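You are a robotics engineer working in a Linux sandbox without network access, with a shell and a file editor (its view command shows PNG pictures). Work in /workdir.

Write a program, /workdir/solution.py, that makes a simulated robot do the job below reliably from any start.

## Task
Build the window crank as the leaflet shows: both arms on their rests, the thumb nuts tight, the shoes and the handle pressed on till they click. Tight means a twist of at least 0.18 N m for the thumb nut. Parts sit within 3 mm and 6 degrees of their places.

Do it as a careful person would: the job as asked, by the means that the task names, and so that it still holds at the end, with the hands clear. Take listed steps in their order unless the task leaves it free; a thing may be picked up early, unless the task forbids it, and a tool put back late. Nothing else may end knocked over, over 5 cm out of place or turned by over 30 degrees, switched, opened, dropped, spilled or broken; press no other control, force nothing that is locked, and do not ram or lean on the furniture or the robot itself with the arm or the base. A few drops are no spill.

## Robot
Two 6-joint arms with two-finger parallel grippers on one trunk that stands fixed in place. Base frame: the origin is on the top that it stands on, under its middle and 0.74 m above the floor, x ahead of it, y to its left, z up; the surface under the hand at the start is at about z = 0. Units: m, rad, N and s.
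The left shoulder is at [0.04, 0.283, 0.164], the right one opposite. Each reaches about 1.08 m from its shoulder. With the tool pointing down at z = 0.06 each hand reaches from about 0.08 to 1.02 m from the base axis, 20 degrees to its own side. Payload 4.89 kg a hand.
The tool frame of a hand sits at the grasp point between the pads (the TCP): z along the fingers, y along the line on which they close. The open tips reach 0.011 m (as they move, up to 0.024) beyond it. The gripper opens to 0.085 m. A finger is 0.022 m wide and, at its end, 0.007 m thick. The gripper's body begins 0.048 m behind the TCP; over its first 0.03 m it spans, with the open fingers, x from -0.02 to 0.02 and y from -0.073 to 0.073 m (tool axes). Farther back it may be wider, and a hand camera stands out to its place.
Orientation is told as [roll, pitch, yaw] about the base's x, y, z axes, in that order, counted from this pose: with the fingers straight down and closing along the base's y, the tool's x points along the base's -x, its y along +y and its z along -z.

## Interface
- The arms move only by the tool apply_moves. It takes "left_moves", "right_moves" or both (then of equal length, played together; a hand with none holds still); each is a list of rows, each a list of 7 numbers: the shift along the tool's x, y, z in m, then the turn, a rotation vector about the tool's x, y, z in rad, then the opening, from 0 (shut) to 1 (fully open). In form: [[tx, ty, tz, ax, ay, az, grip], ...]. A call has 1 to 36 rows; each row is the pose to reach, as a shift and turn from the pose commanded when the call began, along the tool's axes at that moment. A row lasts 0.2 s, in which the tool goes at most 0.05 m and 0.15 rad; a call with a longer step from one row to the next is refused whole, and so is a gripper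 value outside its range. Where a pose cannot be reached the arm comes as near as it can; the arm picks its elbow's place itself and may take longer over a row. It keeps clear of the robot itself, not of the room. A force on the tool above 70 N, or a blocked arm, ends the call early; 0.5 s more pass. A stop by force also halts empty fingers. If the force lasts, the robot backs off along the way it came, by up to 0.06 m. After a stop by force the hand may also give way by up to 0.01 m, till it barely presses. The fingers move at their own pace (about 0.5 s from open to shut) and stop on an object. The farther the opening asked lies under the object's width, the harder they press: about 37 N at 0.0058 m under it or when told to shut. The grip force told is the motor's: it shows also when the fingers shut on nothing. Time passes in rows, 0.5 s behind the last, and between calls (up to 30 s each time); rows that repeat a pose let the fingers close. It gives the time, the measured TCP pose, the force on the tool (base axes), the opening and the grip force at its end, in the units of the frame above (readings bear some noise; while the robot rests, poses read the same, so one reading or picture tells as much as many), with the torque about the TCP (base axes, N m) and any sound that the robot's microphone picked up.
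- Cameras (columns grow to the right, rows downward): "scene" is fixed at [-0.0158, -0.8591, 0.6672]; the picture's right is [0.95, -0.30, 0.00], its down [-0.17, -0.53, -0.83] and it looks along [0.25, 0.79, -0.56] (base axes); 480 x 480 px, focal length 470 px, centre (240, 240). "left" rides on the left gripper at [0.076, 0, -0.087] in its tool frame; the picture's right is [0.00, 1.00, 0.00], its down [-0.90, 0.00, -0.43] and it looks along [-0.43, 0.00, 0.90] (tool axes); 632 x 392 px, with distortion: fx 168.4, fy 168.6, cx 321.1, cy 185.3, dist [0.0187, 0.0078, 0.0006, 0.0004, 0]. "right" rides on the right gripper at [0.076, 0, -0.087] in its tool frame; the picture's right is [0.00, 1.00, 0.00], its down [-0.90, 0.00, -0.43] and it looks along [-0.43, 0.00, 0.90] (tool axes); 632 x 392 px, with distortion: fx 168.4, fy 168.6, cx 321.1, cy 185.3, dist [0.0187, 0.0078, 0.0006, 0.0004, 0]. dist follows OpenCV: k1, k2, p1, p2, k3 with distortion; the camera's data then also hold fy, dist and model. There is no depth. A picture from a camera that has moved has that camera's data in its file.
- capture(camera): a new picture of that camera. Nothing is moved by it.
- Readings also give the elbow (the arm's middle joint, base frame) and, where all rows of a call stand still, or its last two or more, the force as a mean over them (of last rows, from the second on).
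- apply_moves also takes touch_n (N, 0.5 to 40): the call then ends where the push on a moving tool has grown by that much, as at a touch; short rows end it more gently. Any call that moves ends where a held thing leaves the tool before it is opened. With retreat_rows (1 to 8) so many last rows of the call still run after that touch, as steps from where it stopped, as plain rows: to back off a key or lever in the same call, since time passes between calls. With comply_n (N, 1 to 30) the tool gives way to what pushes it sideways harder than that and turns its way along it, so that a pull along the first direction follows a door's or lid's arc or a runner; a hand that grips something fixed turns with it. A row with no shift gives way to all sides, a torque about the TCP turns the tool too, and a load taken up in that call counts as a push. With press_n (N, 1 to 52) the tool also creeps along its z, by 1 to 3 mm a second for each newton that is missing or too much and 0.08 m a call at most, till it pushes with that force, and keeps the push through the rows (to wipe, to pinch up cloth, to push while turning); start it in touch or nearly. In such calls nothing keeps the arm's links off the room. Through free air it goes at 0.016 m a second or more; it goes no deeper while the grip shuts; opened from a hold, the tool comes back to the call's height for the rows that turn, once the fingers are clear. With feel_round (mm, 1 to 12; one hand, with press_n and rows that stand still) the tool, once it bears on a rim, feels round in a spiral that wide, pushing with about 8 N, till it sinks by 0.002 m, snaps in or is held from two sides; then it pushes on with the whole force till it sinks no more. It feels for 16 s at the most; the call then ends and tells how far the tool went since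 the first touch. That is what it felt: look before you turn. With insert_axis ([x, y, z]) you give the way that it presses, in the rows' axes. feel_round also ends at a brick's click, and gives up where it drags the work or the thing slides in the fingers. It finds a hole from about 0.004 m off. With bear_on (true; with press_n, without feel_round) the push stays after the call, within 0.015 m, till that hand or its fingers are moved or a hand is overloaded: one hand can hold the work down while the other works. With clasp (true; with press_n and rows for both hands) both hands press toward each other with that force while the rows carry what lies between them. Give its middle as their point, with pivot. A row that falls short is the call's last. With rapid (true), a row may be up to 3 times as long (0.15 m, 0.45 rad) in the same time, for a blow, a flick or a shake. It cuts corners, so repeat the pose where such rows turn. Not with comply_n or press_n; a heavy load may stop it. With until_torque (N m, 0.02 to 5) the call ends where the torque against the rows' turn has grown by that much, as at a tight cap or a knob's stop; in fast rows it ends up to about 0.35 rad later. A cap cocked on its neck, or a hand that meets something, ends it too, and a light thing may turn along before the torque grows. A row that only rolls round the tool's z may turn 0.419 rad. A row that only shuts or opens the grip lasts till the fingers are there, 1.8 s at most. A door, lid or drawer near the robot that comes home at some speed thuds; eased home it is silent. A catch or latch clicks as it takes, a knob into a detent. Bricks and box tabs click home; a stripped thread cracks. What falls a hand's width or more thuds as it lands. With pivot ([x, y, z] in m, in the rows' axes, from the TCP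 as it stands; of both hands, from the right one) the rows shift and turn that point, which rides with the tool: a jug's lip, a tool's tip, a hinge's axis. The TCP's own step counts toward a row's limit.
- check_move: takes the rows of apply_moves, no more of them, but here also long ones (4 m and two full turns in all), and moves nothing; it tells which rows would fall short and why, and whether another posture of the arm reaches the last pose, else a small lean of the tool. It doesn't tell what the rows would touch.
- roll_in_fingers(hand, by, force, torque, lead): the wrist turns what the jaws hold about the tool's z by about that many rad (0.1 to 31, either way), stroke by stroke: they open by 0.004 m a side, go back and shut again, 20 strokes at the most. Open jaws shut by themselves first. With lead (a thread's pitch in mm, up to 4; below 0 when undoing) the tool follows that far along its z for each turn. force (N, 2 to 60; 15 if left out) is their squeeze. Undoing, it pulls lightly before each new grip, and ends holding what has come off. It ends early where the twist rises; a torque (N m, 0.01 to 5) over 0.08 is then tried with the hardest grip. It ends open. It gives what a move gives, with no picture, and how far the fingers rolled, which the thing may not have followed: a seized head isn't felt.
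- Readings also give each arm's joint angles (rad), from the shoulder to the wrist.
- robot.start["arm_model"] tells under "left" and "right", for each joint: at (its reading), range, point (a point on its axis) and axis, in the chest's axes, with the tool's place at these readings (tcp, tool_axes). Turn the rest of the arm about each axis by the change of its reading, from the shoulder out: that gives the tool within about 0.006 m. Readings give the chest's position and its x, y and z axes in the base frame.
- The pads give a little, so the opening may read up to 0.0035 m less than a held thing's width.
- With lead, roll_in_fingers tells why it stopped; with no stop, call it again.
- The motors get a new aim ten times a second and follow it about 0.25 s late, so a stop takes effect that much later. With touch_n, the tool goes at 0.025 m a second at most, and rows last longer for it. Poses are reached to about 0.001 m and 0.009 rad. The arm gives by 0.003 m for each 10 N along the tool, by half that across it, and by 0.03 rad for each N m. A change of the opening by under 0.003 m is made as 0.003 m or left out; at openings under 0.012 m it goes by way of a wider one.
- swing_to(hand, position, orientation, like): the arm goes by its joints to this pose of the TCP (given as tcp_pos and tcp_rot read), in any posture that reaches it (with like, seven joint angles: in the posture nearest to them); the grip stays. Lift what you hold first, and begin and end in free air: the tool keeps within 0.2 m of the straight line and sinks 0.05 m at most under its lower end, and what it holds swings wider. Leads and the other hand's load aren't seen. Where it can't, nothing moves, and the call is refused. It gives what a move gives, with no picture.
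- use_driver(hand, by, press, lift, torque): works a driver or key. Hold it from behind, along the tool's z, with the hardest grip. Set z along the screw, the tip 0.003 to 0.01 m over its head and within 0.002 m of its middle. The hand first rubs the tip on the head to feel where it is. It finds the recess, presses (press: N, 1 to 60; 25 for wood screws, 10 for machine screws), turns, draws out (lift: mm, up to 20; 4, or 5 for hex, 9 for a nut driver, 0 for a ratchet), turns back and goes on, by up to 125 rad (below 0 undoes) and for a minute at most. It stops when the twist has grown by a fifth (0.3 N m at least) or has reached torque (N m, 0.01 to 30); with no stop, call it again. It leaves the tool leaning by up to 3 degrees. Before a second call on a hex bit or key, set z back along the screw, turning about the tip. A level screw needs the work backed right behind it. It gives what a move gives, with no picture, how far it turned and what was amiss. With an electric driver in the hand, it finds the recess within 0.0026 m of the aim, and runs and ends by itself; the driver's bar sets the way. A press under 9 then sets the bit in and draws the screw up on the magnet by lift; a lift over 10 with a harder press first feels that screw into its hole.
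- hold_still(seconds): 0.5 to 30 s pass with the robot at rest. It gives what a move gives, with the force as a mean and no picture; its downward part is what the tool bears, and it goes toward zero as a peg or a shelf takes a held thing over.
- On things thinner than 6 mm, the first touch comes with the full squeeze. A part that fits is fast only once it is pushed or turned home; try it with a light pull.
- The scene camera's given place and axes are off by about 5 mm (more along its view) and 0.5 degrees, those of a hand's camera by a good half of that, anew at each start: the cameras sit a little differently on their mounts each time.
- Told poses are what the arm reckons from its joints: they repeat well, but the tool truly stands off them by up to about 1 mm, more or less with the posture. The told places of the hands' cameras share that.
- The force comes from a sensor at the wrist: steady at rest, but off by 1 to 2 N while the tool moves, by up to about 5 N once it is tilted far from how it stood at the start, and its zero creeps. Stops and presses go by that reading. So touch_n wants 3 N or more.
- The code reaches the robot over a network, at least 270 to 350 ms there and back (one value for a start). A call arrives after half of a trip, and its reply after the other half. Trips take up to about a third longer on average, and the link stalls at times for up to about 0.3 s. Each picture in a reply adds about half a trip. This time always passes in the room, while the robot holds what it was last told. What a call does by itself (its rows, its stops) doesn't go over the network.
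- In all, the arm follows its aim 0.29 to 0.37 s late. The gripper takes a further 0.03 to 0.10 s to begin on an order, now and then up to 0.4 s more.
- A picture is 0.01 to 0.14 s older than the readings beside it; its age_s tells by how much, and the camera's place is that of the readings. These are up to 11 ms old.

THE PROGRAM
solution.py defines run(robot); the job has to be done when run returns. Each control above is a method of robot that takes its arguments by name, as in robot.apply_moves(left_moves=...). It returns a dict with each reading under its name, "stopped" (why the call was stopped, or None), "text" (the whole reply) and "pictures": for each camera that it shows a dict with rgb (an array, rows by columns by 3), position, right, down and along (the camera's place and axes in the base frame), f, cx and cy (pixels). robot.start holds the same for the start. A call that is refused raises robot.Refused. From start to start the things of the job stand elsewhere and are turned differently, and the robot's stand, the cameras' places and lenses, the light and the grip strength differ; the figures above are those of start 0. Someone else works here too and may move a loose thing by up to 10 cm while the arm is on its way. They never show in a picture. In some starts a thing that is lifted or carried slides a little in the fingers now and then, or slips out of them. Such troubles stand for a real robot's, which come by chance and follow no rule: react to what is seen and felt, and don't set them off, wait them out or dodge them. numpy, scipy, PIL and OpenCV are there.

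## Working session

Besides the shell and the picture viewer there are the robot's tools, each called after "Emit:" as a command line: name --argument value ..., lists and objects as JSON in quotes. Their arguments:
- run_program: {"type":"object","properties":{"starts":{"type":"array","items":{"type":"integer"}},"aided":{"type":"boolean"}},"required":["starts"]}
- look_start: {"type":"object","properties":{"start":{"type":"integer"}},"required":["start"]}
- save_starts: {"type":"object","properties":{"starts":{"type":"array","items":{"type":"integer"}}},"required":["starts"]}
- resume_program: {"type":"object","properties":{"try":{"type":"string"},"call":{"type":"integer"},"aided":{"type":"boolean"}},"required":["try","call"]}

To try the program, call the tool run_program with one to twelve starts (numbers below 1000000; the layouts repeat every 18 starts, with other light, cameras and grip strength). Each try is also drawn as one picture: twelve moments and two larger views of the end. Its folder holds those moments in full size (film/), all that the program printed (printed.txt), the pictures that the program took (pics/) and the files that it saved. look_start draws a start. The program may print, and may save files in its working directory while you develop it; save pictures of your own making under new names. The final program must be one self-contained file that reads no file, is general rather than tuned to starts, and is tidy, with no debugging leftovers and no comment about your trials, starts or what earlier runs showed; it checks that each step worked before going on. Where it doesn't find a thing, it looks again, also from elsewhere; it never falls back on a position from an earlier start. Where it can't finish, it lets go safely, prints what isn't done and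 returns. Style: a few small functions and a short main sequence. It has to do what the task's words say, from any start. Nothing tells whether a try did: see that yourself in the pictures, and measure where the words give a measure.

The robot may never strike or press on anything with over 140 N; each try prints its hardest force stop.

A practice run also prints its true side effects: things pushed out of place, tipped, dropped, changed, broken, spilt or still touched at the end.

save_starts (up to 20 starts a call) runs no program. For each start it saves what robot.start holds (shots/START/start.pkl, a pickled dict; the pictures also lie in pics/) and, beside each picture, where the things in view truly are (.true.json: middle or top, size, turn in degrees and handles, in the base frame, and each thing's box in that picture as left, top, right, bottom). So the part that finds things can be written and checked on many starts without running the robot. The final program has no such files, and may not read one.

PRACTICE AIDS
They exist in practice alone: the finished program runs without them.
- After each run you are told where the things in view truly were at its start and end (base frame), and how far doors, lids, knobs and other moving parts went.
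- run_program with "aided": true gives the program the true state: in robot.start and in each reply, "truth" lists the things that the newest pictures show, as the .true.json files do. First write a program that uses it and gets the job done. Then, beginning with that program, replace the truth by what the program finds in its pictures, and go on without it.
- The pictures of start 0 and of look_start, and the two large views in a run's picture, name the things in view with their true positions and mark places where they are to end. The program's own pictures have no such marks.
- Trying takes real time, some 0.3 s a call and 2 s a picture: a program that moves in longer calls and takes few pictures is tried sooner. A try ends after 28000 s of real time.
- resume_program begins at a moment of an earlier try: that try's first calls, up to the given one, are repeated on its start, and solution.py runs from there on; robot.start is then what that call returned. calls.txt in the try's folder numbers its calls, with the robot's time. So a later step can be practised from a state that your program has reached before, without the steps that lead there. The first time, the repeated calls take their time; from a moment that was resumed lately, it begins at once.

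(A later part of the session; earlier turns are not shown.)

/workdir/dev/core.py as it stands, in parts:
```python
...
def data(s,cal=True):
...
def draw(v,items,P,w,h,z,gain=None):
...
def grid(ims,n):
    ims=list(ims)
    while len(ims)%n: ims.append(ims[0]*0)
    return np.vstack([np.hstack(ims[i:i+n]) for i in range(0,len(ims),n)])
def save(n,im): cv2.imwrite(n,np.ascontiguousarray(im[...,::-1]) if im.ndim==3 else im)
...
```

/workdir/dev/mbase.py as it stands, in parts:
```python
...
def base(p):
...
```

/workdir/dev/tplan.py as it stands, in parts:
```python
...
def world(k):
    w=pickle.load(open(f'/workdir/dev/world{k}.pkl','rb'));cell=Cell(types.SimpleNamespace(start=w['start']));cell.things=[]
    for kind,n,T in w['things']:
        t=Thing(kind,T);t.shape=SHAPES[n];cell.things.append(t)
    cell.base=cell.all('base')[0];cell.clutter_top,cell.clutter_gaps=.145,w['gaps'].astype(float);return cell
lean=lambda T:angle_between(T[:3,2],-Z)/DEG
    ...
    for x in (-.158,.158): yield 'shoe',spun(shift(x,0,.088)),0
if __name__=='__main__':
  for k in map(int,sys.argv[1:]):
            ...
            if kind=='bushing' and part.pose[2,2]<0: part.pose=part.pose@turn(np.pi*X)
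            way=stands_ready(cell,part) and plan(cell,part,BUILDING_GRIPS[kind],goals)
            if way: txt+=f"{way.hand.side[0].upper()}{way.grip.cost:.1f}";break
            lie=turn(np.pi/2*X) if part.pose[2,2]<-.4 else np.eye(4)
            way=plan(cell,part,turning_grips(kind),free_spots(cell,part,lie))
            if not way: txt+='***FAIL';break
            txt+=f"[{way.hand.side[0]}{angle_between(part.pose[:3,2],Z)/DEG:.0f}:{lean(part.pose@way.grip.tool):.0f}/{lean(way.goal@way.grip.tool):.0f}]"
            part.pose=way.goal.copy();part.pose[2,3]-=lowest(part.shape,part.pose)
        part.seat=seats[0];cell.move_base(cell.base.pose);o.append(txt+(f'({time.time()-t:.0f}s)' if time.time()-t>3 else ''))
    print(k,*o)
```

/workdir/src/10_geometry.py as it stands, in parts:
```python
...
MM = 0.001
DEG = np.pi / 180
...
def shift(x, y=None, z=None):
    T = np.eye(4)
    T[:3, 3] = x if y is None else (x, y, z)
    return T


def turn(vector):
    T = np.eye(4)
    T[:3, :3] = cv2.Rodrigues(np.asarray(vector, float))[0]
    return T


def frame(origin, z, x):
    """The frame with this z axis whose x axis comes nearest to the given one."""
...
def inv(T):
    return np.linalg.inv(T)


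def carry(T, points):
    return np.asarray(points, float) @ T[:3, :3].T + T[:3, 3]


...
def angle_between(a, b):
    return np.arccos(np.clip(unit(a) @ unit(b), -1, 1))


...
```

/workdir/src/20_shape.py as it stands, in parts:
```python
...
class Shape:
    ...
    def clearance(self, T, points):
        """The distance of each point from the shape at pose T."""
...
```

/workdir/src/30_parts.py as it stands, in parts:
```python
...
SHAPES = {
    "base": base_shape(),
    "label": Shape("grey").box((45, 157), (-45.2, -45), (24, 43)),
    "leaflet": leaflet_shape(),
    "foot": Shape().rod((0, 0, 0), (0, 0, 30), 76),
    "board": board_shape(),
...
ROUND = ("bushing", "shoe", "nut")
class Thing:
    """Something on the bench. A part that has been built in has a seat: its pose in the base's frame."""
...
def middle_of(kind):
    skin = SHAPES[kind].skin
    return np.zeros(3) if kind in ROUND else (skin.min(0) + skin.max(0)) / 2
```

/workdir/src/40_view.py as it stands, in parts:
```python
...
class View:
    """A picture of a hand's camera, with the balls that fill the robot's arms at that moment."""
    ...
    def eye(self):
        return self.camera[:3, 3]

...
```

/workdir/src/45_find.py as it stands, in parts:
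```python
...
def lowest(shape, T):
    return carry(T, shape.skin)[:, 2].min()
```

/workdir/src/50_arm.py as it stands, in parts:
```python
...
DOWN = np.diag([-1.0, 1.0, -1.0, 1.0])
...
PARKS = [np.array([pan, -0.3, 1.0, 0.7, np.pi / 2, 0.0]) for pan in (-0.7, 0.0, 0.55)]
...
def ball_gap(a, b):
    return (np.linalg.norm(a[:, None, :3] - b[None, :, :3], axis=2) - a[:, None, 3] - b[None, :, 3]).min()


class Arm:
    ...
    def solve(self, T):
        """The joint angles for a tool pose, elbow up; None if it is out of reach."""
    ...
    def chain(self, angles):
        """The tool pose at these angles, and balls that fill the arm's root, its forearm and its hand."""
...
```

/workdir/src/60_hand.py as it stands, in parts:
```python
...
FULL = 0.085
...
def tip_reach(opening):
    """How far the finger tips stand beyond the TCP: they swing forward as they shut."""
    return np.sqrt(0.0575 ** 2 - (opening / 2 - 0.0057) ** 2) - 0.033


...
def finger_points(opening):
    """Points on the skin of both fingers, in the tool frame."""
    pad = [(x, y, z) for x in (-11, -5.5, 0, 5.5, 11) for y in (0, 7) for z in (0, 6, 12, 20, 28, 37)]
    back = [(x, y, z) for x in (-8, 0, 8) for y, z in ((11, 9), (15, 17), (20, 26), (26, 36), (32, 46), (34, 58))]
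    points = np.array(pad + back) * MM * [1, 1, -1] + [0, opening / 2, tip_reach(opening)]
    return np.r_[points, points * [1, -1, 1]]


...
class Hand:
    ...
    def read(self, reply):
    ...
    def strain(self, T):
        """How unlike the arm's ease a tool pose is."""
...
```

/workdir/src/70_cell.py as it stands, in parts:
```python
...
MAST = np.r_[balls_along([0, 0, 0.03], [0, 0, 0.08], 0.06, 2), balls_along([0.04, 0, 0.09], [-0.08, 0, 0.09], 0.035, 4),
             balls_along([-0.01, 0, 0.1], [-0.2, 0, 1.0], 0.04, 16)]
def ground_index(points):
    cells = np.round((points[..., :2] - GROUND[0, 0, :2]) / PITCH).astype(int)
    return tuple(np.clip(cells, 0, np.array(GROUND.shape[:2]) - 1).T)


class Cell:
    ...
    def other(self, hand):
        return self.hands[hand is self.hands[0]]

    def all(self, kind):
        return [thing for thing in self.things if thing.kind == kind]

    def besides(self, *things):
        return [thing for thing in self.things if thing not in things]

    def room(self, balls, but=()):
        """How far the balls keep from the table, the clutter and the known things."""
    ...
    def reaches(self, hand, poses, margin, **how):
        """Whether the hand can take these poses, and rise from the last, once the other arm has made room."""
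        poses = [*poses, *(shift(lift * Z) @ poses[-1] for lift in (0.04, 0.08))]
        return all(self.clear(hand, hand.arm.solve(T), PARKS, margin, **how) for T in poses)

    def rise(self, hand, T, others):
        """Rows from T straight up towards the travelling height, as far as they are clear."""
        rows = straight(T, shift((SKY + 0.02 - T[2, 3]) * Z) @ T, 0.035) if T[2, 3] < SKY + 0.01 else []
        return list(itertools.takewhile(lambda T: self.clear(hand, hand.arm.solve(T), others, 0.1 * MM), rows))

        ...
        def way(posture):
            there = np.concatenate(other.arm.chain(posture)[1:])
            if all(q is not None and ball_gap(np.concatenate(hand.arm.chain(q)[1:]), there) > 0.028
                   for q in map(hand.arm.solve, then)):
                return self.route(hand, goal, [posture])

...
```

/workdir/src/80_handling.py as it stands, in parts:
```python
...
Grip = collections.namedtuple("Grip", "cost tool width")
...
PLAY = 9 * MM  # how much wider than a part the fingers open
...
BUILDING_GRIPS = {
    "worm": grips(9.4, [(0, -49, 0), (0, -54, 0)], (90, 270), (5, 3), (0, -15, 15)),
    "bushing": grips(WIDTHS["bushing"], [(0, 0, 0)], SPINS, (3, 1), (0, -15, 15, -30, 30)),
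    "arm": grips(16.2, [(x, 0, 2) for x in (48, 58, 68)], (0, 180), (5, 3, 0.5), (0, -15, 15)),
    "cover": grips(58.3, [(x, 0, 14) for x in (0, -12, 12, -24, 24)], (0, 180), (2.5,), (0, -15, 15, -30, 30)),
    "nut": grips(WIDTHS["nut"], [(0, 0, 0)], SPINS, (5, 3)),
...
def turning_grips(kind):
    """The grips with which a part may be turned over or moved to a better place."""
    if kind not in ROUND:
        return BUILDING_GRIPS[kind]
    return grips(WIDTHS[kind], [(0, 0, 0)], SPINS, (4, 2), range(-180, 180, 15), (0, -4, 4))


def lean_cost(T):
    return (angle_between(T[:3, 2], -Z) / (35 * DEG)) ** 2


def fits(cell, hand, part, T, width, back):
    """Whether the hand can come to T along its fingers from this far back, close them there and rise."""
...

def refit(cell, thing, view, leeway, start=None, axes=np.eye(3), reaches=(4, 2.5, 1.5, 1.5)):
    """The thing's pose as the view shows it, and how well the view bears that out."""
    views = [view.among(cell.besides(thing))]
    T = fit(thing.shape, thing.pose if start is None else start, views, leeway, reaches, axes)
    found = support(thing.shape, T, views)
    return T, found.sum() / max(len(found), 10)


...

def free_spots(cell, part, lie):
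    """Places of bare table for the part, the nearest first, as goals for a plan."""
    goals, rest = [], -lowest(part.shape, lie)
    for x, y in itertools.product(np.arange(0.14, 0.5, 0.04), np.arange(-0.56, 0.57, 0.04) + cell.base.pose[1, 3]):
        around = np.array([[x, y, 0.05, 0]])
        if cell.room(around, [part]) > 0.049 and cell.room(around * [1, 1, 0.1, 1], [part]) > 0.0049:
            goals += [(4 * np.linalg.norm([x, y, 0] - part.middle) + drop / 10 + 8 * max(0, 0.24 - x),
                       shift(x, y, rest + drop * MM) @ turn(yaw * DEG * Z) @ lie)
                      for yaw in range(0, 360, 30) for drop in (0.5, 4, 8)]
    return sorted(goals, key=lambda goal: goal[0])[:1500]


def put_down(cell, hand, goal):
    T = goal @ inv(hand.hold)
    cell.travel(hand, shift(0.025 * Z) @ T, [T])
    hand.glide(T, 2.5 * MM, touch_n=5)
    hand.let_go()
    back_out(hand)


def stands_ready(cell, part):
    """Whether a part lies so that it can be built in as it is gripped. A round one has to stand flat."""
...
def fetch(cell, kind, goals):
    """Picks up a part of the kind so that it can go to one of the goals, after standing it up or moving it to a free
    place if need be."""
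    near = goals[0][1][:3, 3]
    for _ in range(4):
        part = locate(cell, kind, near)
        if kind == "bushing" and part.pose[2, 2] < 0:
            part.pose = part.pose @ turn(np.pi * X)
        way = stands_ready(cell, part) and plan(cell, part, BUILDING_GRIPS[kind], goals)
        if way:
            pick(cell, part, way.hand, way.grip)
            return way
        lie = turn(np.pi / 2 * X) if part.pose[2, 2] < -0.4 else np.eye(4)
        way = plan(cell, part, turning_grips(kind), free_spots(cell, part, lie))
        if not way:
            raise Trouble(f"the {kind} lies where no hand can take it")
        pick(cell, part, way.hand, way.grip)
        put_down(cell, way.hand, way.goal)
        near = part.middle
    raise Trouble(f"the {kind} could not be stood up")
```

```bash
cd /workdir; cat > dev/why.py <<'E'
def why(self,hand,T,gaps,but,margin=1.2*MM):
    angles=hand.arm.solve(T)
    if angles is None: return 'ik'
    T, root, forearm, front = hand.arm.chain(angles)
    fingers = np.pad(carry(T, np.concatenate([finger_points(g) for g in gaps])), ((0, 0), (0, 1)))
    for nm,b,m in(('fing',fingers,margin),('arm',np.r_[forearm,front],6*MM)):
        if (b[:,2]-b[:,3]).min()<m: return nm+'-table'
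        for t in self.besides(*but):
            if (t.shape.clearance(t.pose,b[:,:3])-b[:,3]).min()<m: return nm+'-'+t.kind
        if self.room(b,but)<m: return nm+'-clutter'
    tool = np.r_[front[-10:], fingers[::9]];moving = np.r_[root[9:], forearm, front, fingers[::9]]
    if ball_gap(root, np.r_[front, tool]) < 0.028: return 'root'
    if ball_gap(forearm, tool) < 0.02: return 'fore'
    if ball_gap(MAST, moving) < 0.025: return 'mast'
    if not any(ball_gap(moving, np.concatenate(self.other(hand).arm.chain(q)[1:])) > 0.028 for q in PARKS): return 'other'
def whys(cell,part,G,pose=None):
    pose=part.pose if pose is None else pose
    for h in cell.hands:
        c=collections.Counter()
        for g in G:
            T=pose@g.tool
            if abs(T[2,1])<.42 and T[2,2]<-.45:
                r=None
                for P in(T,T@shift(0,0,-.035),shift(0,0,.04)@T,shift(0,0,.08)@T):
                    r=r or why(cell,h,P,(g.width,g.width+PLAY),[part])
                c[r]+=1
        print('  ',h.side,dict(c.most_common()))
E
cat > /tmp/t.py <<'E'
__name__='x';exec(open('/workdir/dev/tplan.py').read());exec(open('/workdir/dev/why.py').read())
for k,kind in((1,'nut'),(0,'bushing'),(3,'shoe'),(5,'bushing'),(7,'nut'),(8,'bushing'),(12,'nut'),(13,'shoe'),(14,'bushing'),(16,'cover'),(16,'bushing'),(16,'shoe')):
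    cell=world(k)
    for p in cell.all(kind):
        if stands_ready(cell,p) and k not in(1,16): continue
        print(k,kind,p.pose[:3,3]*1e3,p.pose[:3,2],stands_ready(cell,p));whys(cell,p,turning_grips(kind))
cell=world(1);p=cell.all('nut')[0];whys(cell,p,BUILDING_GRIPS['nut'],shift(.22,-.1,.0114))
E
./py /tmp/t.py
```

```text
1 nut [ 473.47 -334.36   20.24] [0. 0. 1.] True
   left {'ik': 514, None: 447, 'fing-board': 192, 'arm-leaflet': 81, 'arm-table': 29, 'arm-base': 12, 'arm-cover': 8, 'arm-board': 6, 'arm-worm': 3, 'mast': 2, 'fore': 2}
   right {None: 731, 'fing-board': 285, 'ik': 142, 'arm-table': 42, 'arm-leaflet': 39, 'arm-clutter': 13, 'root': 11, 'arm-board': 11, 'fore': 9, 'arm-cover': 5, 'arm-worm': 5, 'arm-handle': 3}
1 nut [ 175.95 -353.1    12.57] [-0.19 -0.04  0.98] False
   left {'fing-board': 311, 'mast': 273, 'fing-table': 248, 'ik': 246, 'other': 31, None: 22, 'arm-foot': 19, 'fing-foot': 14, 'arm-table': 9, 'fore': 3}
   right {'ik': 832, 'fing-table': 162, 'fing-board': 160, 'root': 11, None: 5, 'arm-table': 4, 'fing-foot': 2}
0 bushing [281. 162.  11.] [0.05 1.   0.  ] False
   left {'fing-table': 156, 'ik': 72, None: 50, 'fing-base': 20, 'arm-base': 16, 'root': 10}
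   right {'fing-table': 204, None: 65, 'fing-base': 20, 'arm-base': 16, 'ik': 12, 'arm-board': 3, 'arm-table': 2, 'arm-arm': 2}
0 bushing [317.77 366.55  11.4 ] [0.04 0.55 0.83] False
   left {'fing-table': 410, 'ik': 134, 'fing-board': 114, 'arm-clutter': 40, None: 14, 'arm-table': 6, 'root': 2}
   right {'ik': 345, 'fing-table': 233, 'fing-board': 122, None: 10, 'arm-clutter': 7, 'mast': 3}
3 shoe [159.3  332.7    8.46] [ 1.   -0.02 -0.07] False
   left {'ik': 198, 'fing-table': 79, 'root': 8, 'fing-board': 2, None: 1}
   right {'fing-table': 238, 'mast': 21, 'other': 15, None: 6, 'fing-board': 4, 'fing-foot': 2, 'arm-foot': 1, 'arm-table': 1}
5 bushing [365. 228.  11.] [0.53 0.34 0.78] False
   left {'fing-table': 257, 'fing-board': 81, 'fing-base': 76, 'ik': 60, 'arm-base': 4, None: 2}
   right {'fing-table': 238, 'ik': 96, 'fing-board': 71, 'fing-base': 70, 'arm-base': 4, None: 1}
5 bushing [192.04 355.01  14.47] [ 0.  0. -1.] False
   left {'ik': 854, 'fing-board': 365, 'fing-table': 65, 'root': 12}
   right {'fing-board': 729, 'ik': 290, 'mast': 133, 'fing-table': 89, 'other': 33, None: 22}
7 nut [ 207. -274.   13.] [ 0.16 -0.99  0.  ] False
   left {'fing-table': 99, None: 96, 'ik': 90, 'mast': 18, 'fing-board': 13, 'arm-table': 8}
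   right {'ik': 132, 'fing-table': 118, None: 55, 'root': 10, 'fore': 5, 'arm-table': 4}
8 bushing [166.71 405.72   7.68] [-0.99 -0.06  0.09] False
   left {'ik': 218, 'fing-table': 68, 'root': 2}
   right {'fing-table': 218, 'ik': 36, 'mast': 23, 'fing-board': 6, 'other': 3, 'arm-foot': 1, None: 1}
12 nut [ 441. -175.   13.] [ 1. -0.  0.] False
   left {'fing-base': 156, 'fing-table': 150, 'ik': 18}
   right {'fing-table': 153, 'fing-base': 141, 'ik': 30}
13 shoe [133.93  77.6    8.02] [-0.25  0.97  0.03] False
   left {'fing-table': 156, 'ik': 132, 'mast': 15, None: 12, 'fing-board': 8, 'arm-table': 1}
   right {'fing-table': 278, 'mast': 15, None: 14, 'fing-board': 8, 'ik': 6, 'other': 2, 'arm-table': 1}
14 bushing [336.5  431.87   5.87] [ 0.  0. -1.] False
   left {'fing-table': 695, 'ik': 428, 'fing-board': 145, None: 17, 'arm-clutter': 9, 'root': 2}
   right {'ik': 572, 'fing-table': 561, 'fing-board': 139, None: 16, 'arm-clutter': 8}
14 bushing [176.   389.04   9.97] [-0.48 -0.02  0.88] False
   left {'ik': 606, 'fing-table': 165, 'fing-board': 21}
   right {'fing-table': 502, 'fing-board': 130, 'ik': 128, 'mast': 25, 'arm-foot': 4, 'fing-foot': 2, 'arm-table': 1}
16 cover [ 199.01 -434.92    4.29] [-0.   -0.32  0.95] True
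   left {'ik': 50}
   right {'ik': 28, 'fing-table': 14, 'root': 8}
16 bushing [204.05 163.37   5.54] [ 0. -0. -1.] False
   left {'fing-table': 729, 'ik': 392, 'fing-board': 133, None: 40, 'root': 2}
   right {'fing-table': 1040, 'fing-board': 139, 'ik': 72, None: 45}
16 bushing [178.24 360.62  11.13] [-0.57  0.01  0.82] False
   left {'ik': 426, 'fing-table': 138, 'fing-board': 36}
   right {'fing-table': 340, 'fing-board': 126, 'ik': 70, 'mast': 49, 'arm-foot': 5, 'arm-table': 4, 'other': 4, None: 2}
16 shoe [222.85 217.54  15.63] [-0. -0.  1.] False
   left {'fing-board': 606, 'ik': 458, None: 190, 'fing-table': 30, 'root': 12}
   right {'fing-board': 930, None: 230, 'ik': 96, 'fing-table': 40}
16 shoe [175.78 235.42   6.97] [ 0. -0.  1.] False
   left {'ik': 714, 'fing-table': 488, 'fing-board': 94}
   right {'fing-table': 859, 'fing-board': 321, 'ik': 116}
   left {None: 46, 'ik': 2}
   right {None: 46, 'ik': 2}
```

```bash
cd /workdir; cat > /tmp/t.py <<'E'
exec(open('/workdir/dev/core.py').read())
ims=[]
for s,kind,w in((30,'nut',90),(25,'nut',90),(34,'cover',260),(23,'bushing',130),(24,'shoe',130),(26,'bushing',130)):
    d=data(s,False)
    for t in d['get'](kind):
        if t['tilt']>15:
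            print(t)
            for v in (d['views']((t['name'],tuple(t['centre'])))+d['views']('board')[:2])[:2]: ims.append(draw(v,[],t['centre'],w,w,300/w))
save('/tmp/a.png',grid(ims,4))
E
./py /tmp/t.py
```

```text
{'name': 'thumb nut', 'centre': [0.441, -0.175, 0.013], 'size': [0.025, 0.025, 0.017], 'yaw': 90.0, 'tilt': 90, 'foot_top_z': [0.0, 0.025]}
{'name': 'thumb nut', 'centre': [0.207, -0.274, 0.013], 'size': [0.025, 0.025, 0.017], 'yaw': 9.0, 'tilt': 90, 'foot_top_z': [-0.005, 0.03]}
{'name': 'gear cover', 'centre': [0.199, -0.438, 0.013], 'size': [0.112, 0.058, 0.018], 'yaw': 8.0, 'tilt': 19, 'foot_top_z': [-0.007, 0.034]}
{'name': 'bushing', 'centre': [0.365, 0.228, 0.011], 'size': [0.021, 0.021, 0.012], 'yaw': 123.0, 'tilt': 39, 'foot_top_z': [-0.002, 0.025]}
{'name': 'slide shoe', 'centre': [0.368, 0.222, 0.009], 'size': [0.018, 0.018, 0.014], 'yaw': 175.0, 'tilt': 86, 'foot_top_z': [-0.004, 0.022]}
{'name': 'bushing', 'centre': [0.169, 0.406, 0.011], 'size': [0.021, 0.021, 0.012], 'yaw': -86.0, 'tilt': 90, 'foot_top_z': [-0.004, 0.025]}
```

View /tmp/a.png

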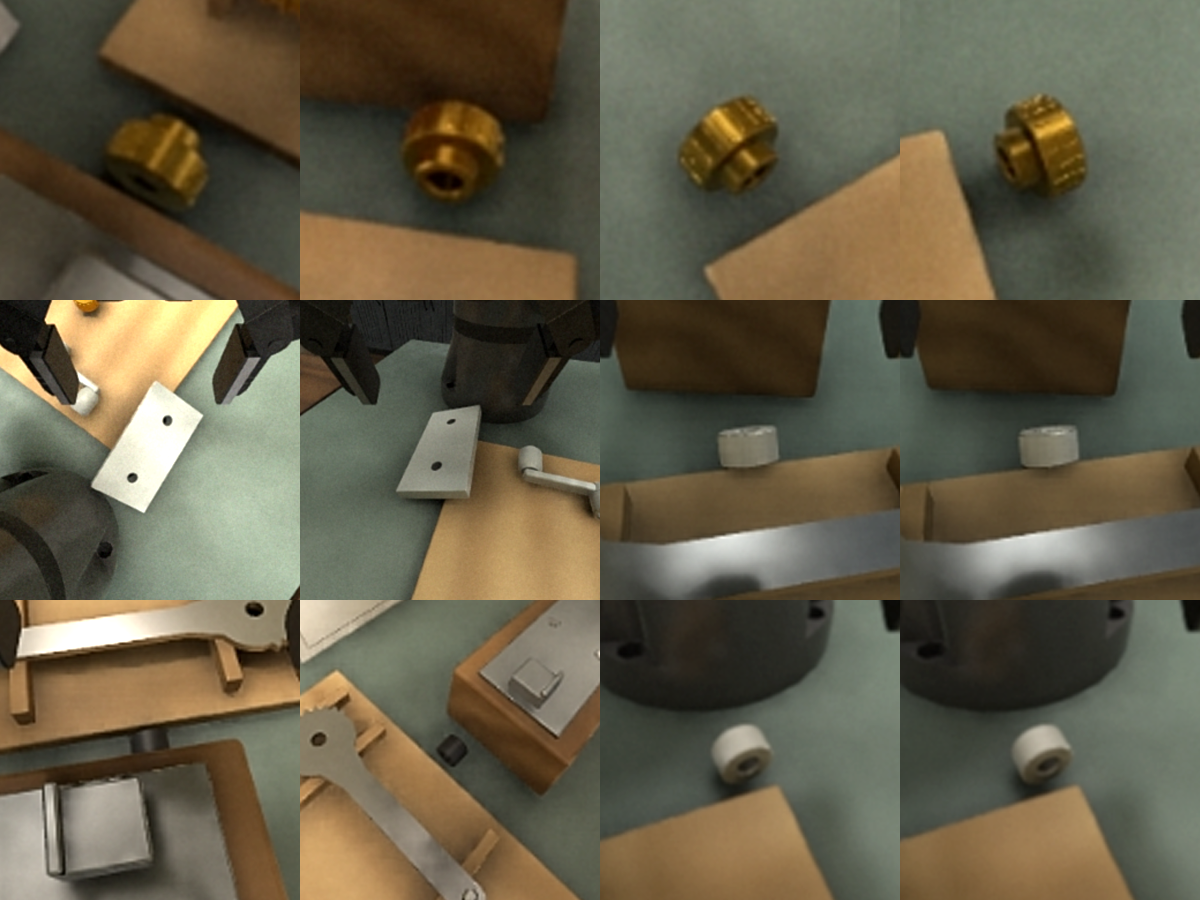

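```bash
cd /workdir; python3 - <<'E'
s=open('src/80_handling.py').read()
a=s.index('Grip = ');b=s.index('def refit(')
s=s[:a]+'''Grip = collections.namedtuple("Grip", "cost tool width lie")  # tool: in the part's frame; lie: the part in its goal's
Plan = collections.namedtuple("Plan", "hand grip goal")
PLAY = 9 * MM  # how much wider than a part the fingers open
SPINS = range(0, 360, 15)
# For each kind, in mm: its width between the pads, the ends of the line along which they touch it, and the turns
# about its z axis at which they can.
HOLDS = {"worm": (9.4, (0, -38, 0), (0, -64, 0), (90, 270)),
         "arm": (16.2, (36, 0, 2), (80, 0, 2), (0, 180)),
         "cover": (58.3, (-54, 0, 14), (54, 0, 14), (0, 180)),
         "bushing": (21.5, (0, 0, -6), (0, 0, 6), SPINS),
         "shoe": (17.8, (0, 0, -7), (0, 0, 6.5), SPINS),
         "nut": (25.6, (0, 0, -5), (0, 0, 5), SPINS)}
# What it costs to let a part go at a tilt: it falls upright from a small one, and a round one also rests on its side.
TILT_COSTS = collections.defaultdict(lambda: ((0, 15, 30, 45, 180), (0, 0.5, 1.5, 9, 9)), {
    "bushing": ((0, 35, 55, 90, 125, 145, 180), (0, 1.2, 7, 5, 7, 1.2, 0)),
    "shoe": ((0, 30, 50, 90, 105, 180), (0, 1.2, 7, 5, 12, 12)),
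    "nut": ((0, 15, 35, 90, 105, 180), (0, 1.2, 7, 5, 12, 12))})


def lean_cost(T):
    return (angle_between(T[:3, 2], -Z) / (35 * DEG)) ** 2


@functools.cache
def grips(kind, leans, slides=(0,)):
    """Ways to grip the kind from above, leaning and off its middle by so much (degrees, mm), at several depths.
    Those cost less that have more of the line of touch well on the pads."""
    width, a, b, spins = HOLDS[kind]
    line, found = np.linspace(a, b, 41) * MM, []
    for lean, slide, depth in itertools.product(leans, slides, (5, 3.5, 2, 0, -2)):
        tools = [shift(line[20]) @ turn(spin * DEG * Z) @ turn(lean * DEG * Y) @ DOWN
                 @ shift(slide * MM, 0, depth * MM - tip_reach(width * MM)) for spin in spins]
        x, _, z = carry(inv(tools[0]), line).T
        inside = np.minimum(0.011 - np.abs(x), tip_reach(width * MM) - z) / MM
        touch = np.clip(inside / 3, 0, 1).mean() * np.linalg.norm(line[-1] - line[0]) / MM
        if inside.max() > 1.8 and touch > 1.8:
            cost = 6 / touch + abs(slide) / (10 if kind in ROUND else 25) + abs(lean) / 150
            found += [Grip(cost, tool, width * MM, np.eye(4)) for tool in tools]
    return found


def building_grips(kind):
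    leans = {"nut": (0,), "shoe": (0, -15, 15)}.get(kind, (0, -15, 15, -30, 30))
    slides = {"nut": (0,), "cover": (0, -12, 12, -24, 24), "arm": (0, -10, 10)}.get(kind, (0, -4, 4))
    return grips(kind, leans, slides)


@functools.cache
def turning_grips(kind):
    """The grips with which a part may be moved to a free place, each with the best way to lay it down there."""
    leans = tuple(range(-180, 180, 15) if kind in ROUND else range(-60, 61, 15))
    slides = (0, -4, 4, -8, 8) if kind in ROUND else tuple(range(-48, 49, 8))
    puts = [turn(lean * DEG * Y) @ DOWN for lean in range(-60, 61, 15)]
    found = []
    for grip in grips(kind, leans, slides):
        tilts = np.arccos(np.clip([put[2, :3] @ grip.tool[2, :3] for put in puts], -1, 1)) / DEG
        costs = np.interp(tilts, *TILT_COSTS[kind]) + (np.arange(-60, 61, 15) / 35) ** 2
        lie = puts[costs.argmin()] @ inv(grip.tool)
        low = lowest(SHAPES[kind], lie)
        drop = max(0.5 * MM, 2 * MM + low - carry(lie @ grip.tool, finger_points(grip.width))[:, 2].min())
        lie = shift(-carry(lie, middle_of(kind)) * [1, 1, 0] + (drop - low) * Z) @ lie
        found.append(grip._replace(cost=grip.cost + costs.min() + drop / (10 * MM), lie=lie))
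    return found


def fits(cell, hand, part, T, width, back):
    """Whether the hand can come to T along its fingers from this far back, close them there and rise."""
    gaps = (width, min(width + PLAY, FULL))
    return cell.reaches(hand, [T, T @ shift(0, 0, -back), T], 1.2 * MM, gaps=gaps, but=[part])


def plan(cell, part, grips, goals):
    """The best hand and grip with which the part can be taken where it lies and brought to one of the goals, each of
    which is a cost and a pose."""
    options, misses = [], 0
    for grip in grips:
        T = part.pose @ grip.tool
        if abs(T[2, 1]) < 0.42 and T[2, 2] < -0.45 and carry(T, finger_points(grip.width))[:, 2].min() > MM:
            cost = grip.cost + 3 * abs(T[2, 1]) + 0.3 * cell.dice.random()
            options += [(cost + hand.strain(T), hand, grip) for hand in cell.hands]
    for cost, hand, grip in sorted(options, key=lambda option: option[0]):
        if cost < np.inf and misses < 40 and fits(cell, hand, part, part.pose @ grip.tool, grip.width, 0.035):
            put = grip.lie @ grip.tool
            costs = [extra + hand.strain(goal @ put) for extra, goal in goals]
            for k in np.argsort(costs)[:min(150, np.isfinite(costs).sum())]:
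                if fits(cell, hand, part, goals[k][1] @ put, grip.width, 0.025):
                    return Plan(hand, grip, goals[k][1] @ grip.lie)
            misses += 1
    return None


'''+s[b:]
a=s.index('def free_spots');b=s.index('def put_down(')
s=s[:a]+'''def free_spots(cell, part):
    """Places of bare table that both arms reach with ease, as goals for a plan: the nearer and roomier the better."""
    goals = []
    for x, y in itertools.product(np.arange(0.16, 0.5, 0.03), np.arange(-0.57, 0.58, 0.03) + cell.base.pose[1, 3]):
        things = [thing for thing in cell.besides(part) if thing.kind != "foot"]
        room = min(cell.clutter_gaps[ground_index(np.array([x, y]))],
                   *(thing.shape.clearance(thing.pose, np.array([[x, y, 0.008]]))[0] for thing in things)) - part.shape.size
        if room > 0.015 and all(np.linalg.norm([x, y, 0] - foot.pose[:3, 3]) > 0.29 for foot in cell.all("foot")):
            goals.append((3 * np.linalg.norm([x, y, 0] - part.middle) + 40 * max(0, 0.05 - room) + 12 * max(0, 0.22 - x), x, y))
    return [(cost, shift(x, y, 0) @ turn(yaw * DEG * Z)) for cost, x, y in sorted(goals)[:40] for yaw in range(0, 360, 30)]


'''+s[b:]
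s=s.replace('BUILDING_GRIPS[kind]','building_grips(kind)').replace('''        lie = turn(np.pi / 2 * X) if part.pose[2, 2] < -0.4 else np.eye(4)
''','').replace('free_spots(cell, part, lie)','free_spots(cell, part)')
s=s.replace('''def lean_cost(T):
    return (angle_between(T[:3, 2], -Z) / (35 * DEG)) ** 2


''','')
open('src/80_handling.py','w').write(s)
s=open('dev/tplan.py').read()
s=s.replace('BUILDING_GRIPS[kind]','building_grips(kind)').replace("            lie=turn(np.pi/2*X) if part.pose[2,2]<-.4 else np.eye(4)\n",'').replace('free_spots(cell,part,lie)','free_spots(cell,part)')
s=s.replace("{lean(way.goal@way.grip.tool):.0f}]\"","{lean(way.goal@way.grip.tool):.0f}:{angle_between(way.goal[:3,2],Z)/DEG:.0f}]\"")
s=s.replace("part.pose=way.goal.copy();","part.pose=way.goal.copy()\n            if abs(part.pose[2,2])>.7: part.pose=frame(part.pose[:3,3],Z*np.sign(part.pose[2,2]),part.pose[:3,0])\n            ")
s=s.replace("    cell.base=cell.all","    if k==12:\n        p=min(cell.all('nut'),key=lambda p:-p.pose[1,3]);p.pose=shift(.441,-.172,.0128)@turn(-np.pi/2*X)\n    cell.base=cell.all")
open('dev/tplan.py','w').write(s)
E
(./py dev/tplan.py 0 1 2 3 4 5 6 7 8 >/tmp/o1 2>&1 ) & ./py dev/tplan.py 9 10 11 12 13 14 15 16 17 >/tmp/o2 2>&1; wait; cat /tmp/o1 /tmp/o2
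```

```text
0 wR0.3 b[r90:30/30:30]R0.8 b[l33:18/15:0]L0.8 aL0.3 aL0.3 cR0.5 nR0.7 n[l0:15/15:0]R0.7 s[r0:0/0:0]L0.7 sR1.1
1 wR0.3 bL0.8 b[l36:21/15:0]L0.8 aL0.3 aL0.3 cL0.3 nR0.7 n[l11:4/15:0]R0.7 sL0.7 sR0.9
2 wR0.3 bR0.8 bR1.4 aL0.3 aL0.3 cR0.3 n[r0:0/0:0]L0.7 nR0.7 sR0.7 s[r0:0/0:0]L0.7
3 wR0.3 b[r0:0/0:0]L0.8 bL0.8 aL0.3 aL0.3 cR0.3 nR0.7 nR0.7 s[r94:19/45:30]R0.7 sL0.9
4 wR0.3 bL0.8 bL0.8 aL0.4 aL0.3 cL0.3 nR0.7 n[l12:4/15:0]R0.7 sL0.7 s[r0:0/0:0]R0.7
5 wR0.3 b[l39:12/15:15]L0.8 bR1.2 aL0.3 aL0.3 cL0.3 nR0.7 n[r58:28/30:0]R0.7 sR0.7 sR0.9
6 wR0.3 bR0.8 bR0.8 aL0.3 aL0.3 cL0.3 n[r0:0/0:0]R0.7 n[l11:11/0:0]L0.7 s[l115:5/30:90][r90:30/30:30]L0.7 sR0.9
7 wR0.3 bR0.8 bR0.8 aL0.3 aL0.3 cR0.3 n[l90:15/60:15]L0.7 nR0.7 s[r0:0/0:0]L0.7 s[l180:45/45:90][r90:15/45:30]L0.7
8 wR0.3 bR0.8 b[r85:20/45:150]R0.8 aL0.3 aL0.3 cR0.3 nR0.7 nR0.7 s[r86:11/45:30]L0.7 s[r0:0/0:0]R0.7
9 wL0.3 bR0.8 bR1.4 aR0.3 aL0.3 cL0.3 n[l53:23/30:0]R0.7 nL0.7 sR0.7 sR0.7
10 wR0.3 b[l38:23/15:0]R0.8 b[l86:41/15:30]L0.8 aL0.3 aL0.3 cR0.3 nR0.7 n[r0:15/15:0]R0.7 sL0.7 sR0.7
11 wR0.3 bL0.8 bR0.8 aL0.3 aL0.3 cR0.5 n[r52:22/30:0]R0.7 nL0.7 sR0.7 sR0.7
12 wR0.3 bR0.6 bR0.8 aL0.3 aL0.3 cL0.5 n[l90:0/0:90][l90:45/45:0]R0.7 nR0.7 sL0.7 sR0.7
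13 wR0.3 bR0.8 bL0.8 aR0.3 aL0.3 cR0.3 nR0.7 n[r0:0/0:0]R0.7 sR1.0 s[l88:13/45:30]R0.7
14 wR0.3 bL0.8 b[r29:17/15:30]L0.8 aL0.3 aL0.3 cR0.3 nR0.7 n[r51:23/30:0]R0.7 s[r87:27/30:30]R0.7 s[r0:0/0:0]L0.7
15 wR0.3 bR0.8 bR0.8 aL0.3 aL0.3 cL0.3 nR0.7 n[l0:0/0:0]L0.7 sL0.7 s[r20:5/15:0]R0.7
16 wR0.3 bR0.8 b[r35:11/15:30]L0.8 aL0.3 aL0.3 c[r18:32/15:15]R0.3 nR0.7 nR0.7 s[l0:0/0:0]R0.7 s[r0:0/0:0]R0.7
17 wR0.3 bR0.8 bR0.8 aL0.3 aL0.3 cR0.3 nR0.7 nR0.7 sR1.0 sR0.7
```

```bash
cd /workdir; ./mk
```

```text
RESUME=None
STOP=99
```

Emit:
run_program --starts '[2]'

```text
start 2: the program ran to its end; ended at 310 s after 135 calls; force stops 0; side effects: none; picture: runs/009_start2/film.png
truly, at the start (base frame, m): crank operator base middle [0.36, -0.048, 0.056], turned -89.0 degrees; bushing middle [0.265, 0.358, 0.015], turned 108.0 degrees; gear arm middle [0.373, 0.32, 0.028], turned 180.0 degrees; bushing middle [0.189, 0.38, 0.006], turned 99.0 degrees; gear arm middle [0.373, 0.23, 0.028], turned 180.0 degrees; worm shaft middle [0.405, -0.285, 0.025], turned -90.0 degrees; gear cover middle [0.343, -0.44, 0.014], turned 11.0 degrees; slide shoe middle [0.23, 0.306, 0.016], turned -2.0 degrees; thumb nut middle [0.462, -0.232, 0.009], turned -142.0 degrees; slide shoe middle [0.215, 0.193, 0.016], turned 22.0 degrees; thumb nut middle [0.4, -0.345, 0.018], turned 29.0 degrees; crank handle middle [0.219, -0.336, 0.019], turned -21.0 degrees; leaflet middle [0.59, -0.03, 0.133], turned -90.0 degrees; gear parts board middle [0.33, 0.275, 0.011], turned -90.0 degrees; worm parts board middle [0.33, -0.335, 0.013], turned -90.0 degrees
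truly, at the end (base frame, m): crank operator base middle [0.36, -0.048, 0.056], turned -89.0 degrees; bushing middle [0.359, -0.016, 0.072], turned 32.0 degrees; gear arm middle [0.373, 0.32, 0.028], turned -180.0 degrees; bushing middle [0.36, -0.08, 0.072], turned -28.0 degrees; gear arm middle [0.373, 0.23, 0.028], turned -180.0 degrees; worm shaft middle [0.344, -0.048, 0.08], turned -89.0 degrees; gear cover middle [0.343, -0.44, 0.014], turned 11.0 degrees; slide shoe middle [0.23, 0.306, 0.016], turned -2.0 degrees; thumb nut middle [0.462, -0.232, 0.009], turned -142.0 degrees; slide shoe middle [0.215, 0.193, 0.016], turned 22.0 degrees; thumb nut middle [0.4, -0.345, 0.018], turned 29.0 degrees; crank handle middle [0.219, -0.336, 0.019], turned -22.0 degrees; gear parts board middle [0.33, 0.275, 0.011], turned -90.0 degrees; faucet body middle [0.4, 0.64, 0.071], turned -90.0 degrees; leaflet middle [0.59, -0.03, 0.133], turned -90.0 degrees
s0.30
== step 1 at call 67
a bushing
 #71 inspect bushing True [265.4 358.7  14.4] tilt180 2s
  plan bushing 0s right cost0.8 lean0/0 goal[359.4 -15.2  82.8] tilt0
  #75 refit bushing d[ 0.1 -0.4  0. ] r[ 0. -0. -0.] s0.64
  #79 refit bushing held d[-0.3 -0.1 -0. ] r[ 0.2 -1.1  0. ] s0.48
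  #80 picked o21.6
  #82 refit base d[ 0.7 -0.4  0.1] r[-0. -0. -0.] s0.51
  #82 refit bushing held d[-0.4  0.1 -1.5] r[-0.4  4.1  0. ] s0.44
== step 2 at call 90
a bushing
 #94 inspect bushing True [189.7 379.8   6.5] tilt0 2s
  plan bushing 0s right cost1.2 lean15/15 goal[361.7 -78.6  83. ] tilt0
  #98 refit bushing d[-0.5 -0.5  0.1] r[ 0.  0. -0.] s0.70
  #102 refit bushing held d[0.4 0.3 0. ] r[ 0.1 -0.5 -0.1] s0.58
  #103 picked o22.0
  #105 refit base d[-1.  -0.5  0. ] r[-0.  -0.   0.1] s0.50
  #105 refit bushing held d[-1.   0.  -0.5] r[-0.2  2.8  0.1] s0.54
== step 3 at call 115
an arm
 #117 inspect arm False [429.5 232.   21. ] tilt0 1s
 #121 inspect arm False [429.5 228.   21. ] tilt0 1s
 #123 notice 1s sho[214 188] sho[224 308] cov[ 344 -440] han[ 218 -336] nut[ 400 -344] arm[372 230] arm[368 320]
 #125 inspect arm False [427.5 230.   21. ] tilt0 1s
 #127 inspect arm False [423.5 320.   21. ] tilt0 1s
 #129 notice 1s sho[214 188] sho[224 308] cov[ 344 -440] han[ 218 -336] nut[ 400 -344]
 #131 notice 1s sho[214 188] sho[224 308] cov[ 344 -440] han[ 218 -336] nut[ 400 -344] nut[396 572]
 #133 notice 1s sho[214 188] sho[224 308] cov[ 344 -440] han[ 218 -336] nut[ 400 -344] nut[396 572] arm[374 230] arm[372 320]
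 #135 inspect arm False [427.5 320.   21. ] tilt0 1s
<lambda>
    *(("an arm", lambda cell, x=x: set_in(cell, "arm", [shift(x, 0, 0.077) @ turn(np.pi * (x < 0) * Z)], 0.0357)) for x in STUDS),
                                   ~~~~~~^^^^^^^^^^^^^^^^^^^^^^^^^^^^^^^^^^^^^^^^^^^^^^^^^^^^^^^^^^^^^^^^^^^^^^^
  File "solution.py", line 1371, in set_in
    hand, seat = bring(cell, kind, seats, entry, drop)
                 ~~~~~^^^^^^^^^^^^^^^^^^^^^^^^^^^^^^^^
  File "solution.py", line 1333, in bring
    hand, _, goal = fetch(cell, kind, [(0, cell.base.pose @ shift(drop * Z) @ seat) for seat in seats])
                    ~~~~~^^^^^^^^^^^^^^^^^^^^^^^^^^^^^^^^^^^^^^^^^^^^^^^^^^^^^^^^^^^^^^^^^^^^^^^^^^^^^^
  File "solution.py", line 1297, in fetch
    part = locate(cell, kind, near)
  File "solution.py", line 1132, in locate
    raise Trouble(f"no {kind} could be made out from close by")
<run_path>.Trouble: no arm could be made out from close by

cpu 41 calls 135
```

```bash
cd /workdir; head -30 runs/009_start2/printed.txt | cut -c1-250; ls runs/009_start2/pics | head -12; cat > dev/show.py <<'E'
# show.py RUN call[:zoomwidth] ... ; draws the fits of these pictures
exec(open('/workdir/dev/core.py').read())
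def load(run):
    run=glob.glob(f'/workdir/runs/{run}*')[0];L={}
    for e in pickle.load(open(run+'/log.pkl','rb')):
        e['run']=run;L[e['call']]=e
    return L
def view_of(e):
    f=f"{e['run']}/pics/{e['call']:03d}_{e['side']}.png"
    pic=dict(e['pic'],rgb=cv2.imread(f)[...,::-1].copy())
    return View(pic,types.SimpleNamespace(mount=e['mount'],opening=e['opening'],table_hue=e['hue'],side=e['side']),e['balls'].astype(float))
def things_of(e): return [Thing(k,T) for k,T in e['things']]
if __name__=='__main__':
    L=load(sys.argv[1]);ims=[]
    for a in sys.argv[2:]:
        c,*o=a.split(':');e=L[int(c)];v=view_of(e);items=[(SHAPES[k],T) for k,T in e['fits']]
        if 'n' in o: items=[]
        if 'all' in o: items=[(SHAPES[k],T) for k,T in e['things'] if k!='foot']
        w=[int(x) for x in o if x.isdigit()]
        if w:
            P=carry(e['fits'][-1][1],middle_of(e['fits'][-1][0])) if e['fits'] and 't' not in o else carry(v.tool,[0,0,.04])
            im=draw(v,items,P,w[0],w[0]*392/632,632/w[0]);im=cv2.resize(im,(632,392))
        else:
            P=carry(v.camera,[-.03,.06,1]);im=draw(v,items,P,632,392,1)
        cv2.putText(im,a,(4,14),0,.5,(255,255,0));ims.append(im)
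    save('/tmp/a.png',grid(ims,2 if len(ims)<5 else 3))
E
./py dev/show.py 009 117 119 121 127
```

```text
 cal left skew[0. 0. 0.] base[360.3 -47.5  -0.1] yaw-88.5
 cal right skew[ 0.9 -0.5  0.3] base[360.3 -47.5  -0.1] yaw-88.5
 #41 notice 8s arm[374 320] arm[374 232] bus[188 380] bus[262 362] sho[214 188] sho[224 308]
 #45 notice 5s arm[374 320] arm[374 232] bus[188 380] bus[262 362] sho[214 188] sho[224 308] cov[ 344 -440] wor[ 406 -284] han[ 218 -336] nut[ 400 -344]
== step 0 at call 45
the worm
 #49 inspect worm True [ 420.  -285.    24.7] tilt0 2s
  plan worm 0s right cost0.3 lean0/0 goal[360.3 -47.4  79.9] tilt0
  #52 refit worm d[-0.7 -0.4  0. ] r[-0.  -0.  -1.9] s0.43
  #56 refit worm held d[-1.8  0.4 -0.1] r[ 0.   0.6 -0.3] s0.25
  #57 picked o9.5
  #59 refit base d[-0.1  0.7 -0. ] r[ 0. -0.  0.] s0.51
  #59 refit worm held d[0.5 0.  0.9] r[0.  0.7 0.1] s0.30
== step 1 at call 67
a bushing
 #71 inspect bushing True [265.4 358.7  14.4] tilt180 2s
  plan bushing 0s right cost0.8 lean0/0 goal[359.4 -15.2  82.8] tilt0
  #75 refit bushing d[ 0.1 -0.4  0. ] r[ 0. -0. -0.] s0.64
  #79 refit bushing held d[-0.3 -0.1 -0. ] r[ 0.2 -1.1  0. ] s0.48
  #80 picked o21.6
  #82 refit base d[ 0.7 -0.4  0.1] r[-0. -0. -0.] s0.51
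  #82 refit bushing held d[-0.4  0.1 -1.5] r[-0.4  4.1  0. ] s0.44
== step 2 at call 90
a bushing
 #94 inspect bushing True [189.7 379.8   6.5] tilt0 2s
  plan bushing 0s right cost1.2 lean15/15 goal[361.7 -78.6  83. ] tilt0
  #98 refit bushing d[-0.5 -0.5  0.1] r[ 0.  0. -0.] s0.70
  #102 refit bushing held d[0.4 0.3 0. ] r[ 0.1 -0.5 -0.1] s0.58
  #103 picked o22.0
  #105 refit base d[-1.  -0.5  0. ] r[-0.  -0.   0.1] s0.50
000_left.json
000_left.png
000_right.json
000_right.png
000_scene.json
000_scene.png
005_left.json
005_left.png
007_left.json
007_left.png
010_left.json
010_left.png[ WARN:0@0.262] global loadsave.cpp:275 findDecoder imread_('/workdir/runs/009_start2/pics/121_right.png'): can't open/read file: check file path/integrity
Traceback (most recent call last):
  File "/workdir/dev/show.py", line 16, in <module>
    c,*o=a.split(':');e=L[int(c)];v=view_of(e);items=[(SHAPES[k],T) for k,T in e['fits']]
                                    ~~~~~~~^^^
  File "/workdir/dev/show.py", line 10, in view_of
    pic=dict(e['pic'],rgb=cv2.imread(f)[...,::-1].copy())
                          ~~~~~~~~~~~~~^^^^^^^^^^
TypeError: 'NoneType' object is not subscriptable
```

View /tmp/a.png

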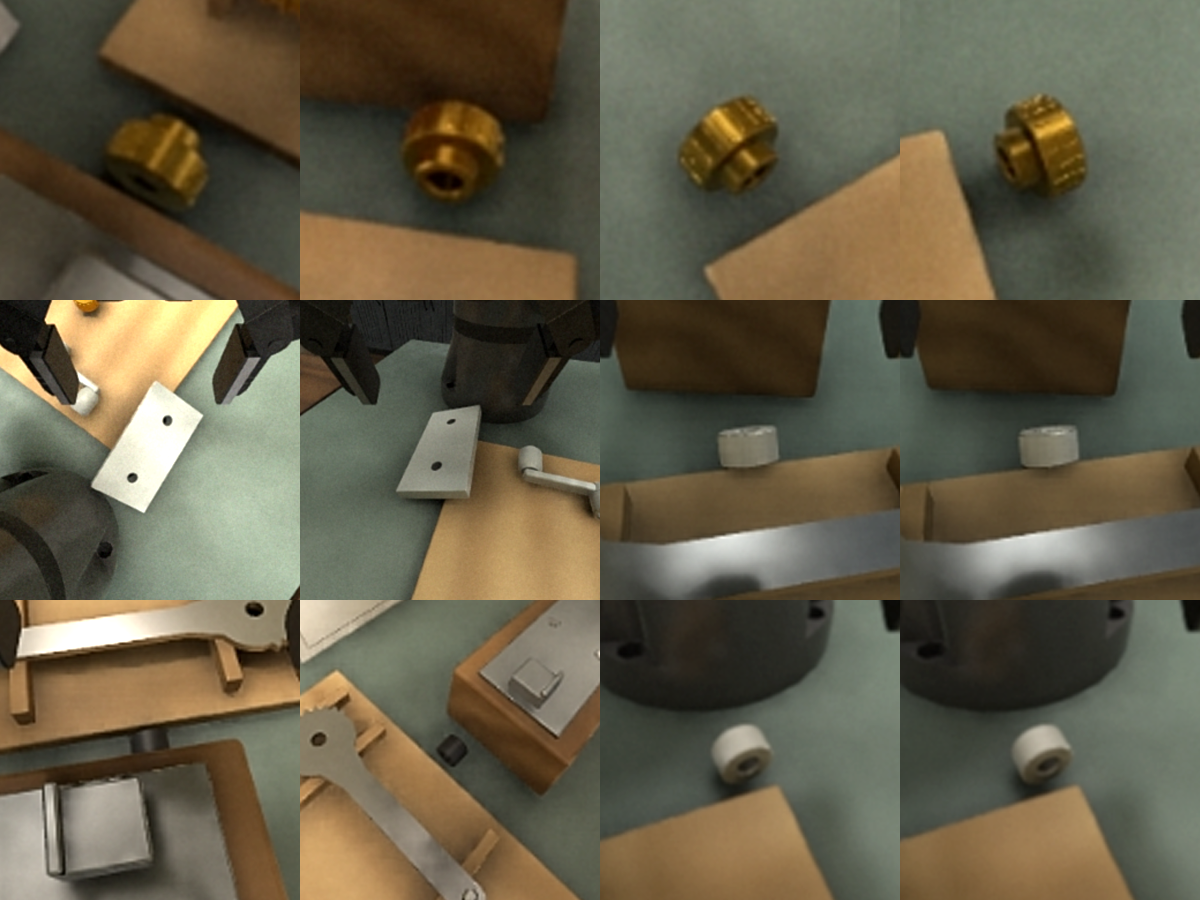

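```bash
cd /workdir; ls runs/009_start2/pics/*.png | wc -l; ls runs/009_start2/pics/*.png | tail -n 12 | xargs -n1 basename | tr '\n' ' '; du -sh runs; df -h /workdir | tail -1; ./py dev/show.py 009 117 119
```

```text
50
132_right.png 143_right.png 145_right.png 147_right.png 149_right.png 152_right.png 154_right.png 156_right.png 158_right.png 161_right.png 163_right.png 165_right.png 877M	runs
/dev/vda        252G  2.4G   79G   3% /
```

View /tmp/a.png

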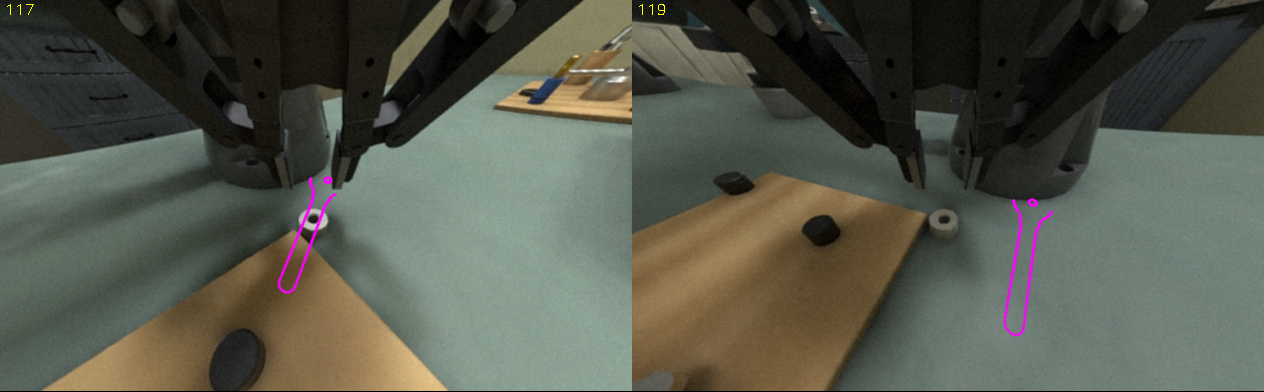

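```bash
cd /workdir; tail -n 3 runs/009_start2/calls.txt; python3 - <<'E'
s=open('dev/show.py').read()
s=s.replace('''    for e in pickle.load(open(run+'/log.pkl','rb')):
        e['run']=run;L[e['call']]=e''','''    fs=sorted([f for f in glob.glob(run+'/pics/*.png') if '/000_' not in f],key=lambda f:int(f.split('/')[-1].split('_')[0]))
    E=pickle.load(open(run+'/log.pkl','rb'))
    if len(fs)!=len(E): print('pictures',len(fs),'entries',len(E))
    for e,f in zip(E[::-1],fs[::-1]):
        e['file']=f;L[e['call']]=e''').replace('''    f=f"{e['run']}/pics/{e['call']:03d}_{e['side']}.png"\n''','''    f=e['file']\n''')
open('dev/show.py','w').write(s)
E
./py dev/show.py 009 117:n 119:n 121:n 127:n
```

```text
133 305.6 s capture
134 309.8 s apply_moves
135 310.1 s capture
```

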